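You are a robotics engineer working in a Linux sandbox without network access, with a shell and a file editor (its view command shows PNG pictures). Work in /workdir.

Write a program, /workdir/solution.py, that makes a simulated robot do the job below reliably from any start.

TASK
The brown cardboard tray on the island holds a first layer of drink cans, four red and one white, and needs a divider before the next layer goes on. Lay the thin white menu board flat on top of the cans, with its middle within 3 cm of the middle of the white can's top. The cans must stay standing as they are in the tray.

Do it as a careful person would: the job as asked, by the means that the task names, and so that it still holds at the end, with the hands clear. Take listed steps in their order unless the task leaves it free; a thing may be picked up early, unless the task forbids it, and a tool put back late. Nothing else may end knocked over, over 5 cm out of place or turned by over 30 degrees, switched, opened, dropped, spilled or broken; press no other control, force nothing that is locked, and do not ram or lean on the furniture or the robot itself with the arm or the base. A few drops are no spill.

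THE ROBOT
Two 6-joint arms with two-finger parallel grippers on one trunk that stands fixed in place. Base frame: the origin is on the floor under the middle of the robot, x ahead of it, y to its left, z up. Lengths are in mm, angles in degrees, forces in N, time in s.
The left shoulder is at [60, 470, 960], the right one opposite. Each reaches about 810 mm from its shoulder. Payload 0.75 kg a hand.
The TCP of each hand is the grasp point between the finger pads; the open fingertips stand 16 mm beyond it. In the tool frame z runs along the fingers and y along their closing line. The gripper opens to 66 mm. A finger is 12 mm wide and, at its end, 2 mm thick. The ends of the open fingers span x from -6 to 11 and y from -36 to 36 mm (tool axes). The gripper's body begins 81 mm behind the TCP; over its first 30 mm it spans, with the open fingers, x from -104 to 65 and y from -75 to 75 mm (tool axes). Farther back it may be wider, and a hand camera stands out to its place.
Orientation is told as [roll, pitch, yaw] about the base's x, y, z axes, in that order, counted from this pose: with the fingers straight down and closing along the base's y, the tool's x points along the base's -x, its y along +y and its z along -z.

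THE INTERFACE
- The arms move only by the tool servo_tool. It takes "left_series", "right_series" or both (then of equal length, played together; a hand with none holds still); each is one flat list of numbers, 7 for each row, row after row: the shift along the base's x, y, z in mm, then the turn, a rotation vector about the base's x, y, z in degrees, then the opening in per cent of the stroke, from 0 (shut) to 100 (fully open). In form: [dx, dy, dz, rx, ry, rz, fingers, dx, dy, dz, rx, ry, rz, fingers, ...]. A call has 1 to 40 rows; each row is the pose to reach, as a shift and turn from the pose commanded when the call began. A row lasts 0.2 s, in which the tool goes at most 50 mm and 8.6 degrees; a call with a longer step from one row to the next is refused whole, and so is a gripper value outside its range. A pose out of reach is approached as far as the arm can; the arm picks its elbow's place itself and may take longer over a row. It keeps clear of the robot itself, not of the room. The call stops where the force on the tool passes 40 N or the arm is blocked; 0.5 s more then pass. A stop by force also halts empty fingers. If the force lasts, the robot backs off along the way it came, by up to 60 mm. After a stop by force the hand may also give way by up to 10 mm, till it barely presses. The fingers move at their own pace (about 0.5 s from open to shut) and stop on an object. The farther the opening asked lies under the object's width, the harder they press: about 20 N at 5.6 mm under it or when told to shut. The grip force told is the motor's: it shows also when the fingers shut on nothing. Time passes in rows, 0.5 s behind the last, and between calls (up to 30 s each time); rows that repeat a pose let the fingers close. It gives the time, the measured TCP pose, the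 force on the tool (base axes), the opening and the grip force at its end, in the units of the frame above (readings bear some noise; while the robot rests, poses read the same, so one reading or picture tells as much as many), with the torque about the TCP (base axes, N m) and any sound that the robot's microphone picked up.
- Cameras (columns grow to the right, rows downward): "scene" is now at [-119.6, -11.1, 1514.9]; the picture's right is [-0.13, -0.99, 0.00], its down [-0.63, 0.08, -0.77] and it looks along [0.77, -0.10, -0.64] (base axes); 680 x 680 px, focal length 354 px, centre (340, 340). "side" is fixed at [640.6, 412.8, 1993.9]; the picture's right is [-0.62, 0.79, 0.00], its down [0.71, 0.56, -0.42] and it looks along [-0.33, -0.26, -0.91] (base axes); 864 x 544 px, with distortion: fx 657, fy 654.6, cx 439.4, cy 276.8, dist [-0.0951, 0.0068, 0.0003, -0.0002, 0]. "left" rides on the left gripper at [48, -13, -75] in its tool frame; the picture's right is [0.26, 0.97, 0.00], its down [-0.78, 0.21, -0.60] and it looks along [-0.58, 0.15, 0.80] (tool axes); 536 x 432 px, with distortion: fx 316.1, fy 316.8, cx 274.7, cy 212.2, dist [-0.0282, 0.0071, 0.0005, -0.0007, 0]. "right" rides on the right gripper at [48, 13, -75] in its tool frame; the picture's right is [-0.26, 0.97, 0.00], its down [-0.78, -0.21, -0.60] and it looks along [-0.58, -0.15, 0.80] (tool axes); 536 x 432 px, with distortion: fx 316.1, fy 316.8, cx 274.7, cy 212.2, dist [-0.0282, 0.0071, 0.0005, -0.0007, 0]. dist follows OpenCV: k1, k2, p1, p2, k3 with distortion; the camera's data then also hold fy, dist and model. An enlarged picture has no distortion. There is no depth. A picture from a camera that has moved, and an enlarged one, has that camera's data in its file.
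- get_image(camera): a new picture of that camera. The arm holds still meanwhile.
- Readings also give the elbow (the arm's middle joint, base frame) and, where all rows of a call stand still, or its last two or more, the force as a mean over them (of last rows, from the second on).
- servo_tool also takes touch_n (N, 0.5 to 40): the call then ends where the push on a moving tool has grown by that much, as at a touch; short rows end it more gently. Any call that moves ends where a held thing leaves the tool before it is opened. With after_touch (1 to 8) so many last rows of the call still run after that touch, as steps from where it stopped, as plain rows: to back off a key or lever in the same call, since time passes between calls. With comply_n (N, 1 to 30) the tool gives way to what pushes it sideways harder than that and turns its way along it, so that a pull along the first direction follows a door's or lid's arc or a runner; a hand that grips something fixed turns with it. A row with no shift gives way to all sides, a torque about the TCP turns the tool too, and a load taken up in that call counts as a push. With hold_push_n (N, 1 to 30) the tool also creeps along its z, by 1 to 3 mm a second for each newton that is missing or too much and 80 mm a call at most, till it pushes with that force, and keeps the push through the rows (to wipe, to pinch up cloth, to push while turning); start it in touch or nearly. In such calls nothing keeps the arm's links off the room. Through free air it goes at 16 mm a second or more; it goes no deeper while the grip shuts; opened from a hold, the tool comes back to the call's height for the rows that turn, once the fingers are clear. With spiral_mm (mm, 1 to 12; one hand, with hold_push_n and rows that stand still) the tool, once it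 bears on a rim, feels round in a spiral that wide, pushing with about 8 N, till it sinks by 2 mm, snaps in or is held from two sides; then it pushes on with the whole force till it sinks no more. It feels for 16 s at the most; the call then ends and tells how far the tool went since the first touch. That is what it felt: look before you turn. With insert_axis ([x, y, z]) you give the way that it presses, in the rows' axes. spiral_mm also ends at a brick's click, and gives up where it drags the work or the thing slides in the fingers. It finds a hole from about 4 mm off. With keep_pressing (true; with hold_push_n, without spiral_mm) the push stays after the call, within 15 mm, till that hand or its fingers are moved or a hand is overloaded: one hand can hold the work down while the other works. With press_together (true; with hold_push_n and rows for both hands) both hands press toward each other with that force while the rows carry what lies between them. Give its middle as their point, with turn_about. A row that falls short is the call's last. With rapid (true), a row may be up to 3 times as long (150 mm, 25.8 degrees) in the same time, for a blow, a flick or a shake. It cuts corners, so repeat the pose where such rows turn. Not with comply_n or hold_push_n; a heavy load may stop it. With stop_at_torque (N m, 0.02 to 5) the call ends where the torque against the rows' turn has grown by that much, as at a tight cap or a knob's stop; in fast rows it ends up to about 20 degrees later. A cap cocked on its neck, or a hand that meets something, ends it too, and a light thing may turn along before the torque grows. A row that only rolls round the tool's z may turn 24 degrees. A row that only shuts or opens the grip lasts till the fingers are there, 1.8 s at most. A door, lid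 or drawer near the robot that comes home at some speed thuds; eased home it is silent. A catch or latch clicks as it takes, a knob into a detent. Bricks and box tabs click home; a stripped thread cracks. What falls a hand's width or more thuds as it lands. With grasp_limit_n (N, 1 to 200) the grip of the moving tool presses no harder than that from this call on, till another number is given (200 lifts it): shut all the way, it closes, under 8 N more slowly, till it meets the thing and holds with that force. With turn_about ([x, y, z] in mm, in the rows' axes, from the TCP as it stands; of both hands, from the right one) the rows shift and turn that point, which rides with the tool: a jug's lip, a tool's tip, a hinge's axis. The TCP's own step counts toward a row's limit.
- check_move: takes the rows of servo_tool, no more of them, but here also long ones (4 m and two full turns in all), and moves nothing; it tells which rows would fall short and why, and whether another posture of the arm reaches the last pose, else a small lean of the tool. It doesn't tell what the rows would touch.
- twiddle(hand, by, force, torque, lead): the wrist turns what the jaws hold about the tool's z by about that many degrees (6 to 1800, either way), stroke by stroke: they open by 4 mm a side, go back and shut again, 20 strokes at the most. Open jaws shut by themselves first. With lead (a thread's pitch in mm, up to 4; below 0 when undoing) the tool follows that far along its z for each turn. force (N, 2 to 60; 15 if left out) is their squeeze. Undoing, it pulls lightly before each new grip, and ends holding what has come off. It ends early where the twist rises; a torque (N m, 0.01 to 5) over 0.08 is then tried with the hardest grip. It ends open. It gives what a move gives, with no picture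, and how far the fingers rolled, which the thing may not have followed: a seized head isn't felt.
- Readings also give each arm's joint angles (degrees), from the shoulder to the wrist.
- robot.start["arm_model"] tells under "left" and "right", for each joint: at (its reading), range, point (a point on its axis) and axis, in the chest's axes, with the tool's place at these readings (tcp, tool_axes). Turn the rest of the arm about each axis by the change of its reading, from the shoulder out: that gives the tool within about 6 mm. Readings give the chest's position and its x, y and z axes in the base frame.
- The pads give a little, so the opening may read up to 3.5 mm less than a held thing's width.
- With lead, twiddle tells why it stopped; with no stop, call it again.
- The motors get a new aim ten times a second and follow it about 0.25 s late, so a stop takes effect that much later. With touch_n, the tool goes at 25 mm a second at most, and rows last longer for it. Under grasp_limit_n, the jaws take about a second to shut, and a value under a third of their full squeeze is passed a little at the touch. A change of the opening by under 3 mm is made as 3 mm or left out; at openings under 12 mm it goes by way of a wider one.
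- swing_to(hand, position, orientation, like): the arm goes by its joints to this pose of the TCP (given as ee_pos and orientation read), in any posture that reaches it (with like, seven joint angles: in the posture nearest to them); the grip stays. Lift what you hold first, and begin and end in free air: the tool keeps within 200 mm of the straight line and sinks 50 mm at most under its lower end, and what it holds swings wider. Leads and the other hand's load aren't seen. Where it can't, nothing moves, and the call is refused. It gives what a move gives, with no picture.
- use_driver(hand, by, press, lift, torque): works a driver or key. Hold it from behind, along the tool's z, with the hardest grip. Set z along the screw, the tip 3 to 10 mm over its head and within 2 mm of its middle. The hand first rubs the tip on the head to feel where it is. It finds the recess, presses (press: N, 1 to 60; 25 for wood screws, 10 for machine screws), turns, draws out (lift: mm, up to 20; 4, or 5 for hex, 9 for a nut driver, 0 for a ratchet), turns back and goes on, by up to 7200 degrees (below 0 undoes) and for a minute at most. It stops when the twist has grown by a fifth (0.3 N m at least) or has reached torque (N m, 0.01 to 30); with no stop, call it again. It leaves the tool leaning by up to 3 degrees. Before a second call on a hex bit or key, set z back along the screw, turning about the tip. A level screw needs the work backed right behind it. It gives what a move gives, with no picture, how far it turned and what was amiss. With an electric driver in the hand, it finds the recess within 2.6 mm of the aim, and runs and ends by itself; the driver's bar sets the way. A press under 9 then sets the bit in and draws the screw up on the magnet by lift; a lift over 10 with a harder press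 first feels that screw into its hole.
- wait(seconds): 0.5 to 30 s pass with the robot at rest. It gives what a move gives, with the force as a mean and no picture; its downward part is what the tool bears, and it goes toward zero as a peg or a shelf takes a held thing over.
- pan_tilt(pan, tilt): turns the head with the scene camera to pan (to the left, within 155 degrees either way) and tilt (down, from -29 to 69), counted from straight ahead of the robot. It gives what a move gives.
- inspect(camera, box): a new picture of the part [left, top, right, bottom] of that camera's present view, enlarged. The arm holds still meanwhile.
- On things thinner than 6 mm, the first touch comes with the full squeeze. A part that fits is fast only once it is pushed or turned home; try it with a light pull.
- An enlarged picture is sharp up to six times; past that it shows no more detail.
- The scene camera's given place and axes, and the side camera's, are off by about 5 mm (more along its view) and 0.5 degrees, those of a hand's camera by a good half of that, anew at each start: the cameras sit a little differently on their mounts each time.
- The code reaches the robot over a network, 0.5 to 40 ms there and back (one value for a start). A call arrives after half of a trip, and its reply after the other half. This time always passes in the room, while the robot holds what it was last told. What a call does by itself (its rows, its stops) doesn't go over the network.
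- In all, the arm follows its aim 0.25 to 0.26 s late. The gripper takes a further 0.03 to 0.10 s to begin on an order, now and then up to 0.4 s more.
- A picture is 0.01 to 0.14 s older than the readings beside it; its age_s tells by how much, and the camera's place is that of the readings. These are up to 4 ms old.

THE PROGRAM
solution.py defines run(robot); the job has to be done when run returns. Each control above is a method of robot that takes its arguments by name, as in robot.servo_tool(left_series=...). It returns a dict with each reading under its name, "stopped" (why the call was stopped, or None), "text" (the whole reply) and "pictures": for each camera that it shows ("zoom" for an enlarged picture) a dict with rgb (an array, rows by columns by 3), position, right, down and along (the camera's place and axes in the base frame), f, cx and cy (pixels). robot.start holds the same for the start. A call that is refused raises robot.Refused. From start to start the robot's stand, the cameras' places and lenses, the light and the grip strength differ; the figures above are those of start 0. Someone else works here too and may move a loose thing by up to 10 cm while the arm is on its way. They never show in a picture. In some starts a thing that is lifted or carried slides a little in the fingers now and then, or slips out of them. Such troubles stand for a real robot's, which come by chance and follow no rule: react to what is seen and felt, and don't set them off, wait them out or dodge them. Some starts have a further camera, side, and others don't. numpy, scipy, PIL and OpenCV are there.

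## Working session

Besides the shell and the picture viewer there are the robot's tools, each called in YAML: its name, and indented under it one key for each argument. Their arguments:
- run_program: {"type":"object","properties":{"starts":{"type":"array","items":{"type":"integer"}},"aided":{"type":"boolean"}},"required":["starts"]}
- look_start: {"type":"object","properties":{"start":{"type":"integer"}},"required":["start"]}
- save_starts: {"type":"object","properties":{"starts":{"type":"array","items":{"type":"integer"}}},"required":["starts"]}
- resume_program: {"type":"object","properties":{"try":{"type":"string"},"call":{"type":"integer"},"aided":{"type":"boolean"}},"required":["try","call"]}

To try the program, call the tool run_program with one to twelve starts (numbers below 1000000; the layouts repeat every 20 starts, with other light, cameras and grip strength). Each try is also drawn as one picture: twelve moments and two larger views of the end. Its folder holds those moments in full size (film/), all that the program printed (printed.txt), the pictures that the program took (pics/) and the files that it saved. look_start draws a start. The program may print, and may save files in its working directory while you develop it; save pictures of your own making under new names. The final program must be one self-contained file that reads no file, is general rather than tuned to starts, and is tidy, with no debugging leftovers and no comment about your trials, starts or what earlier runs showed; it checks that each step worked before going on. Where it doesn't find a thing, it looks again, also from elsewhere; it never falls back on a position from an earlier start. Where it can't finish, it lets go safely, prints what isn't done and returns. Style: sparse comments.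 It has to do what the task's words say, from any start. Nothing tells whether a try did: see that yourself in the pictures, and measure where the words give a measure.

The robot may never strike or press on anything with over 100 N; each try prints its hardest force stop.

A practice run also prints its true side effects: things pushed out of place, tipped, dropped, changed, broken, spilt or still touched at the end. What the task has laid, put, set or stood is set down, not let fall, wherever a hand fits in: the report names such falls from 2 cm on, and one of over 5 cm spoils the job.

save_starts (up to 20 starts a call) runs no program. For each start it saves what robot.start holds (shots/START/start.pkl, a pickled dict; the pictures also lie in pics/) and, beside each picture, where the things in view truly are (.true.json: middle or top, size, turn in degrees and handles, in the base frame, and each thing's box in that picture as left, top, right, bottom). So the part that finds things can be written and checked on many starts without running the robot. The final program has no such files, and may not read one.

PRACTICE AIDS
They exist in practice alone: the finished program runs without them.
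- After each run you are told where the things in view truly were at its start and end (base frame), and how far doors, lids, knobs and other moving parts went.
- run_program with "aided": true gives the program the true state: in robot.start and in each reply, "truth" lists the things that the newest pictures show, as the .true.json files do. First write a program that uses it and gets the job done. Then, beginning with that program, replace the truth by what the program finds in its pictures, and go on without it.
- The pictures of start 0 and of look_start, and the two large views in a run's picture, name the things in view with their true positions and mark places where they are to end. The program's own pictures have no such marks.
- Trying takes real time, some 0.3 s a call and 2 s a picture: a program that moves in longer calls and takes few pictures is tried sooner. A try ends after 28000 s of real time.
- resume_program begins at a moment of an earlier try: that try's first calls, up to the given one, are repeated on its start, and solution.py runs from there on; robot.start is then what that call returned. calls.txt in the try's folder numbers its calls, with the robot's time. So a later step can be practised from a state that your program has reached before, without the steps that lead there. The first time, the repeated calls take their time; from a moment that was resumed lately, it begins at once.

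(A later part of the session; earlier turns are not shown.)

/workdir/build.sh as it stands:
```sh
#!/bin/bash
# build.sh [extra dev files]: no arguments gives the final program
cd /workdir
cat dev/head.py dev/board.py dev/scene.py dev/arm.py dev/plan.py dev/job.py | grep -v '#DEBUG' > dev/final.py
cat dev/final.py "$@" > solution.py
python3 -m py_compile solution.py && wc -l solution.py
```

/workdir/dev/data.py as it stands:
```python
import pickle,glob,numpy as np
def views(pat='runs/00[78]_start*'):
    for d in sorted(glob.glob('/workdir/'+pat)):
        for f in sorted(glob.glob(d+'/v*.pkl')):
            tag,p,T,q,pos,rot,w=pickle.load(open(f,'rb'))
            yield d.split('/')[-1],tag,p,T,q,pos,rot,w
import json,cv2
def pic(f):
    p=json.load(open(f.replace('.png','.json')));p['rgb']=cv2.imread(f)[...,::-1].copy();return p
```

View /workdir/runs/013_start30/film.png

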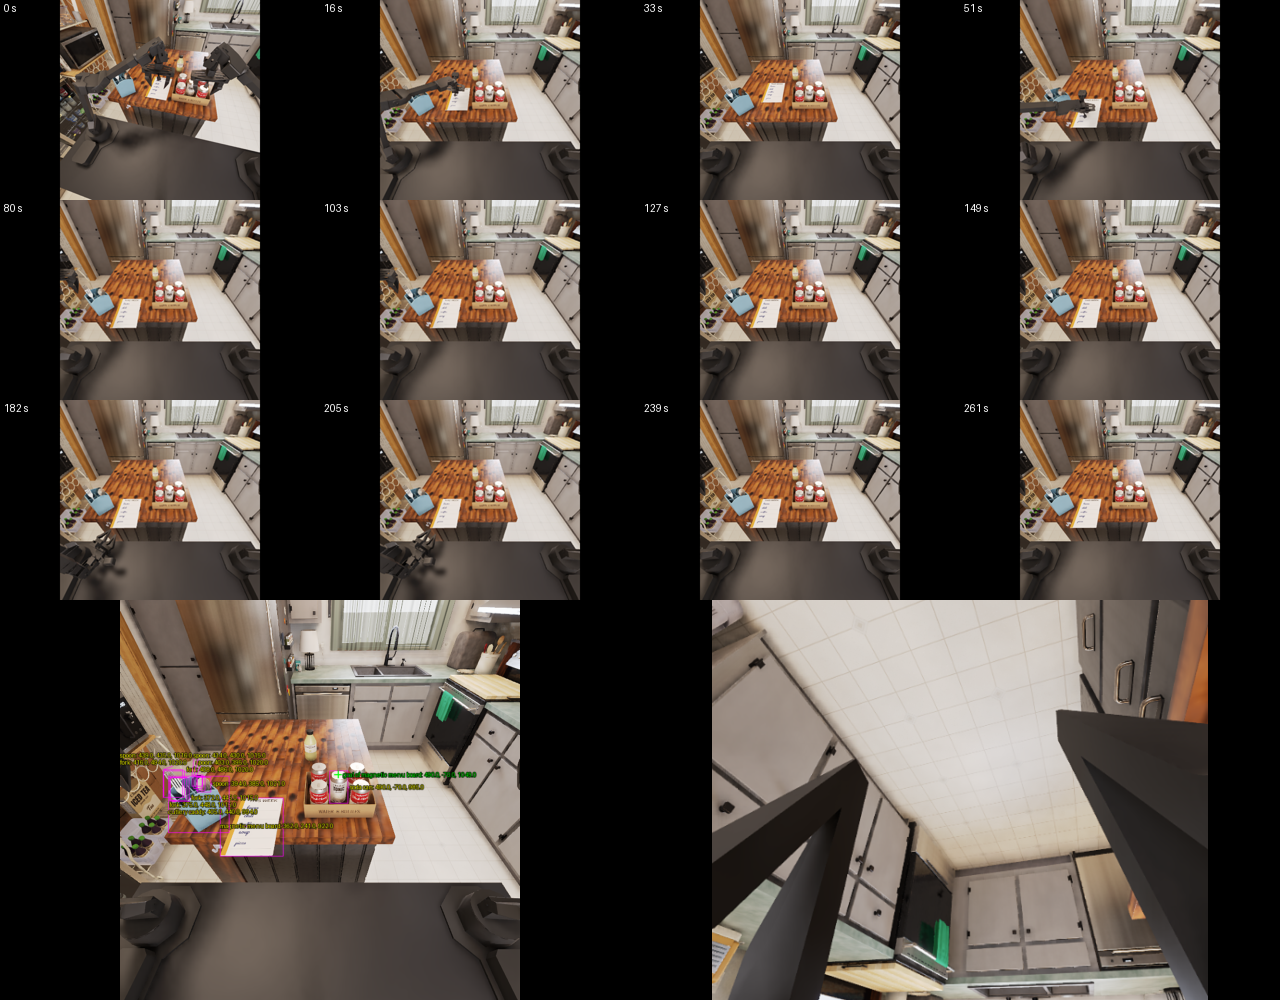

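```bash
cd /workdir && sed -n 33,41p runs/013_start30/calls.txt | cut -c1-200; cat > dev/probe.py <<'E'

def run(robot):
    np.set_printoptions(precision=1, suppress=True, linewidth=170)
    print(robot.start['text'][:900])
    e = np.array(robot.start['left_ee_pos'])
    r = robot.check_move(left_series=[21, 15, -23, 0, 0, 0, 100, 100, -14, -26, 0, 0, 0, 100])
    print({k: v for k, v in r.items() if k != 'pictures'})
    r = robot.check_move(left_series=[20, -20, 20, 0, 0, 0, 100, 100, -14, 26, 0, 0, 0, 100])
    print({k: v for k, v in r.items() if k != 'pictures'})
    r = robot.servo_tool(left_series=[10, 7, -11, 0, 0, 0, 100, 21, 15, -23, 0, 0, 0, 100])
    print(r['text'][:900], list(r))
E
./build.sh dev/probe.py
```

```text
33 58.2 s servo_tool
34 58.2 s inspect
35 58.9 s get_image
36 67.9 s servo_tool
37 69.1 s servo_tool
38 70.1 s servo_tool
39 70.8 s servo_tool
40 71.5 s servo_tool
41 80.2 s servo_tool
968 solution.py
```

resume_program:
  try: "013_start30"
  call: 38

```text
start 30: the program ran to its end; ended at 71 s after 3 calls; force stops 0; side effects: none; picture: runs/014_start30/film.png
truly, at the start (base frame, mm): magnetic menu board middle [510.0, 180.0, 922.0], turned -90.0 degrees; soda can middle [490.0, -70.0, 985.0], turned -90.0 degrees; soda can middle [435.0, -145.0, 985.0], turned -90.0 degrees; soda can middle [435.0, 5.0, 985.0], turned -90.0 degrees; spoon middle [394.0, 385.0, 1021.0], turned -132.0 degrees; cardboard tray middle [490.0, -70.0, 955.0], turned -90.0 degrees; spoon middle [403.0, 395.0, 1020.0], turned -132.0 degrees; soda can middle [545.0, -145.0, 985.0], turned -90.0 degrees; soda can middle [545.0, 5.0, 985.0], turned -90.0 degrees; spoon middle [434.0, 430.0, 1015.0], turned -132.0 degrees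; fork middle [372.0, 445.0, 1015.0], turned 48.0 degrees; spoon middle [439.0, 435.0, 1016.0], turned -132.0 degrees; fork middle [375.0, 448.0, 1015.0], turned 48.0 degrees; cutlery caddy middle [405.0, 440.0, 994.0], turned -42.0 degrees; fork middle [408.0, 486.0, 1020.0], turned 48.0 degrees; fork middle [416.0, 494.0, 1020.0], turned 47.0 degrees
truly, at the end (base frame, mm): magnetic menu board middle [362.0, 241.0, 922.0], turned -89.0 degrees; soda can middle [490.0, -70.0, 985.0], turned -90.0 degrees; spoon middle [394.0, 385.0, 1021.0], turned -132.0 degrees; fork middle [372.0, 445.0, 1015.0], turned 48.0 degrees; spoon middle [403.0, 395.0, 1020.0], turned -132.0 degrees; fork middle [375.0, 448.0, 1015.0], turned 48.0 degrees; cutlery caddy middle [405.0, 440.0, 994.0], turned -42.0 degrees; spoon middle [434.0, 430.0, 1015.0], turned -132.0 degrees; spoon middle [439.0, 435.0, 1016.0], turned -132.0 degrees; fork middle [408.0, 486.0, 1020.0], turned 48.0 degrees; fork middle [416.0, 494.0, 1020.0], turned 47.0 degrees; soda can middle [435.0, 5.0, 985.0], turned -90.0 degrees
's body; short by 7.0 mm and 1.0 degrees)
right_ee_pos: [237.8, -489.2, 1214.2]
right_orientation: [1.1, -10.5, -5.2]
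right_contact_force: [1.5, 0.5, 0.4]
right_torque: [0.01, 0.04, -0.01]
right_width: 66.1
right_finger_force: 0.1
right_joint angles: [-8.0, -31.9, 0.0, 88.7, 1.8, 112.9, -2.1]
right_elbow: [-47.0, -454.9, 1246.1]
left joints allow a turn about the tool's z of: [30.0, -80.0]
chest position: [0.1, 0.0, 960.0]
chest axes: [[1.0, 0.0, 0.0], [0.0, 1.0, 0.0], [0.0, 0.0, 1.0]]
head pan, til
{'stopped': None, 'text': "left hand would fall short: row 1, 2 (row 1: the arm would meet the robot's body; short by 34.0 mm and 0.0 degrees; no clear posture reaches the last pose from here; it does with the tool turned by [5.0, 14.0, 0.0] degrees about the base axes)", 'left hand would fall short': "row 1, 2 (row 1: the arm would meet the robot's body; short by 34.0 mm and 0.0 degrees; no clear posture reaches the last pose from here; it does with the tool turned by [5.0, 14.0, 0.0] degrees about the base axes)"}
{'stopped': None, 'text': 'every row is in reach', 'every row is in reach': ''}
time: 70.8
left_ee_pos: [162.8, 288.7, 939.5]
left_orientation: [92.9, -1.5, -111.4]
left_contact_force: [-7.1, -4.6, 1.3]
left_torque: [-0.12, -0.28, 0.12]
left_width: 65.7
left_finger_force: 0.0
left_joint angles: [127.3, 17.1, 0.0, 164.5, -73.9, 92.5, 92.9]
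left_elbow: [-27.9, 355.0, 1229.1]
left hand out of reach, approached as far as the arm can: row 1 (row 1: the arm would meet the robot's body; short by 16.0 mm and 0.0 degrees)
right_ee_pos: [237.8, -489.2, 1214.2]
right_orientation: [1.1, -10.5, -5.2]
right_contact_force: [2.9, 0.2, -0.1]
right_torque: [0.02, 0.04, -0.01]
right_width: 66.1
right_finger_force: 0.0
right_joint angles: [-8.0, -31.9, 0.0, 88.7, 1.8, 112.9, -2.1]
right_elbow: [-47.0, -454.9, 1246.1]
left joints allow a turn about the tool's z of: [30.0, -80.0]
chest position: [0.1, 0.0, 960.0]
chest axes: [[1.0, 0.0, 0.0], [0.0, 1.0, 0.0], [0.0, 0.0, 1.0]]
head pan, t ['stopped', 'text', 'time', 'left_ee_pos', 'left_orientation', 'left_contact_force', 'left_torque', 'left_width', 'left_finger_force', 'left_joint angles', 'left_elbow', 'left hand out of reach, approached as far as the arm can', 'right_ee_pos', 'right_orientation', 'right_contact_force', 'right_torque', 'right_width', 'right_finger_force', 'right_joint angles', 'right_elbow', "left joints allow a turn about the tool's z of", 'chest position', 'chest axes', 'head pan, tilt', 'pictures']
```

```bash
cd /workdir && cat dev/t5.py; for s in 29 30 31 32 34; do paste <(ls runs/013_start$s/pics/*_zoom.png) <(grep ' look -> ' runs/013_start$s/log.txt) | grep None | cut -f1; done > /tmp/none.txt; cat /tmp/none.txt; cat dev/t10.py
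```

```text
import sys,time;sys.path.insert(0,'/workdir/dev')
from data import *
exec(open('/workdir/dev/head.py').read()+open('/workdir/dev/board.py').read())
np.set_printoptions(precision=1,suppress=True,linewidth=160)
ims=[]
for a in sys.argv[1:]:
    f,*g=a.split(':');p=pic('/workdir/runs/'+f.replace('/','/pics/')+'_zoom.png')
    g=[float(x) for x in g[0].split(',')] if g else None
    v=View(p);F=BoardFinder(v);b=F.find(g and flat(g[:3],g[3]));print(f,b and b.pos)
    im=v.rgb.copy()
    for k,l in enumerate(sorted(F.log,key=lambda l:-l[3])[:2]):
        print('   ',l[0].pos,'t%.1f'%tilt(l[0]),l[1]*10,l[2]*10,np.array(l[3:])*10)
        if k==0:
            for x in v.project(place(l[0],F.lines(l[0]))).reshape(-1,2): cv2.circle(im,tuple(np.rint(x).astype(int)),1,(0,255,0),-1)
    m=np.dstack([F.hidden*255,F.pale*200,F.pale*200]).astype(np.uint8)
    ims.append(np.vstack([im[80:560],cv2.resize(m[80:560],None,fx=1,fy=.5)]))
cv2.imwrite('/workdir/pics/a.png',cv2.resize(np.hstack(ims),None,fx=min(1,2.4/len(ims)),fy=min(1,2.4/len(ims)),interpolation=cv2.INTER_AREA)[...,::-1])
runs/013_start29/pics/037_zoom.png
runs/013_start29/pics/061_zoom.png
runs/013_start30/pics/039_zoom.png
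runs/013_start31/pics/009_zoom.png
runs/013_start32/pics/032_zoom.png
runs/013_start34/pics/034_zoom.png
import sys,time,pickle;sys.path.insert(0,'/workdir/dev')
from data import *
exec(open('/workdir/dev/final.py').read())
np.set_printoptions(precision=0,suppress=True,linewidth=160)
class R: pass
rng=np.random.default_rng(int(sys.argv[1]))
for n in sys.argv[2:]:
    d='/workdir/runs/'+n
    rb=R();rb.start=pickle.load(open('shots/0/start.pkl','rb'));arms=[Arm(rb,s) for s in('left','right')]
    fz=sorted(glob.glob(d+'/pics/*_zoom.png'))[0];fw=sorted(glob.glob(d+'/pics/*_scene.png'))[1]
    v=View(pic(fz));F=BoardFinder(v);b0=F.find();tb=b0.pos[2]-2
    room=Room(tb,*find_edge(v,tb,b0.pos));room.set_cans(find_cans(v,tb));room.set_clutter(find_clutter(View(pic(fw)),tb,F.tint(b0)),b0)
    ok=0;T=time.time();N=0
    while N<30:
        dxy=rng.uniform(-100,100,2);yaw=rng.choice([0,rng.uniform(-40,40)])
        b=flat(b0.pos+[*dxy,0],yaw)
        if apart(dxy,0)>105 or room.things(rim(b)).min()<-2: continue
        N+=1;o=[]
        try:
            for k in range(5):
                for a in arms: a.q=Arm.PARKED
                g=plan_grasp(room,arms,b)
                if g:
                    a,q,h=g;be=plan_berth(room,a,compose(invert(h),b),place(invert(b),h.pos),bearing(b.rot[:,0]))
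                    o.append('grasp %s berth %s'%(a.side,be and np.array(be)));good=be is not None and be[0]<25;break
                s=plan_slide(room,arms,b)
                if s is None: o.append('noslide');good=False;break
                p=plan_press(room,arms,b,s,v)
                if p is None: o.append('nopress %s'%s);good=False;break
                o.append('%s %s %.1f'%(p[0].side,s,p[3]));b=shifted(b,p[3]*s);good=False
        except Setback as e: o.append(str(e));good=False
        ok+=good
        if not good: print('  ',dxy,round(yaw),o)
    print(n,ok,N,round(time.time()-T))
```

```bash
cd /workdir && python3 dev/t5.py 013_start29/037:411,253,914,-1 013_start29/061 013_start30/039:368,239,914,0 && cp pics/a.png pics/b.png && python3 dev/t5.py 013_start31/009:466.6,116,923.3,-0.6 013_start32/032:437,172,912,0 013_start34/034:541,94.5,915,0; grep -A3 -B3 'None' runs/013_start29/log.txt | tail -8 | cut -c1-150
```

```text
013_start29/037 None
    [414.4 251.8 914.4] t0.3 [ 8.9 10.  10.   3.1  1.4] [ 9.2 10.  10.   4.2  4.4] [ 8.8  6.9 10. ]
    [398.5 224.3 932.7] t2.8 [8.9 8.3 7.5 0.6 2.8] [10.   8.3  8.6  4.7  4.2] [7.8 0.  8. ]
013_start29/061 None
    [ 387.9  235.3 1123.7] t51.0 [10.   1.1  2.5  0.8  2.5] [10. 10.  5. 10. 10.] [ 3.8  0.8 10. ]
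    [ 198.  -192.3 1231.2] t19.9 [0.  0.  0.  9.7 3.6] [10.  10.  10.  10.   8.9] [ 2.7  4.6 10. ]
013_start30/039 None
    [370.1 238.2 914. ] t0.3 [ 9.4 10.  10.   3.1  1.7] [ 9.4 10.  10.   4.4  4.7] [ 8.8  7.1 10. ]
    [370.  238.2 914. ] t0.3 [ 9.4 10.  10.   3.1  1.7] [ 9.4 10.  10.   4.4  4.7] [ 8.8  7.1 10. ]
013_start31/009 None
    [465.8 116.2 921.8] t1.0 [ 1.1 10.   8.9  4.7  4.4] [ 1.7 10.   8.3  5.   4.7] [ 9.7 10.  10. ]
    [488.4 125.  897.5] t1.4 [ 1.7 10.   0.   4.7  4.4] [ 1.7 10.   7.5  5.   4.7] [ 6.9 10.  10. ]
013_start32/032 None
    [438.3 172.6 911.9] t0.4 [ 8.1 10.  10.   2.8  0. ] [ 8.1 10.  10.   3.1  0. ] [ 9.9  9.7 10. ]
    [438.3 172.6 911.9] t0.4 [ 8.1 10.  10.   2.8  0. ] [ 8.1 10.  10.   3.1  0. ] [ 9.9  9.7 10. ]
013_start34/034 None
    [520.6  86.1 936.4] t2.0 [ 7.2 10.   8.1  5.6  6.1] [ 7.2 10.  10.   5.8  6.7] [ 9.3 10.   8.7]
    [520.6  86.1 936.4] t2.0 [ 7.2 10.   8.1  5.6  6.1] [ 7.2 10.  10.   5.8  6.7] [ 9.3 10.   8.7]
--
 72.8    #47 left 4 [316.  253.2 949.1] F [  2.8 -10.3 -10.4] w 3.0  
 72.8 look -> <[412.3 254.4 947.3] y-1.1 t1.0> 0.8s []
 76.8    #49 left 13 [ 317.3  252.1 1093.1] F [  1.1   0.5 -10.1] w 3.0  
 76.8 look -> None 0.6s []
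 83.3    #51 left 27 [ 456.2  -41.7 1078.2] F [-10.4  22.4  -1.6] w 3.0  
 83.3 look -> <[ 543.6  -63.2 1094.2] y-18.0 t4.3> 0.2s []
 83.3 cans_stayed -> True 0.0s 
```

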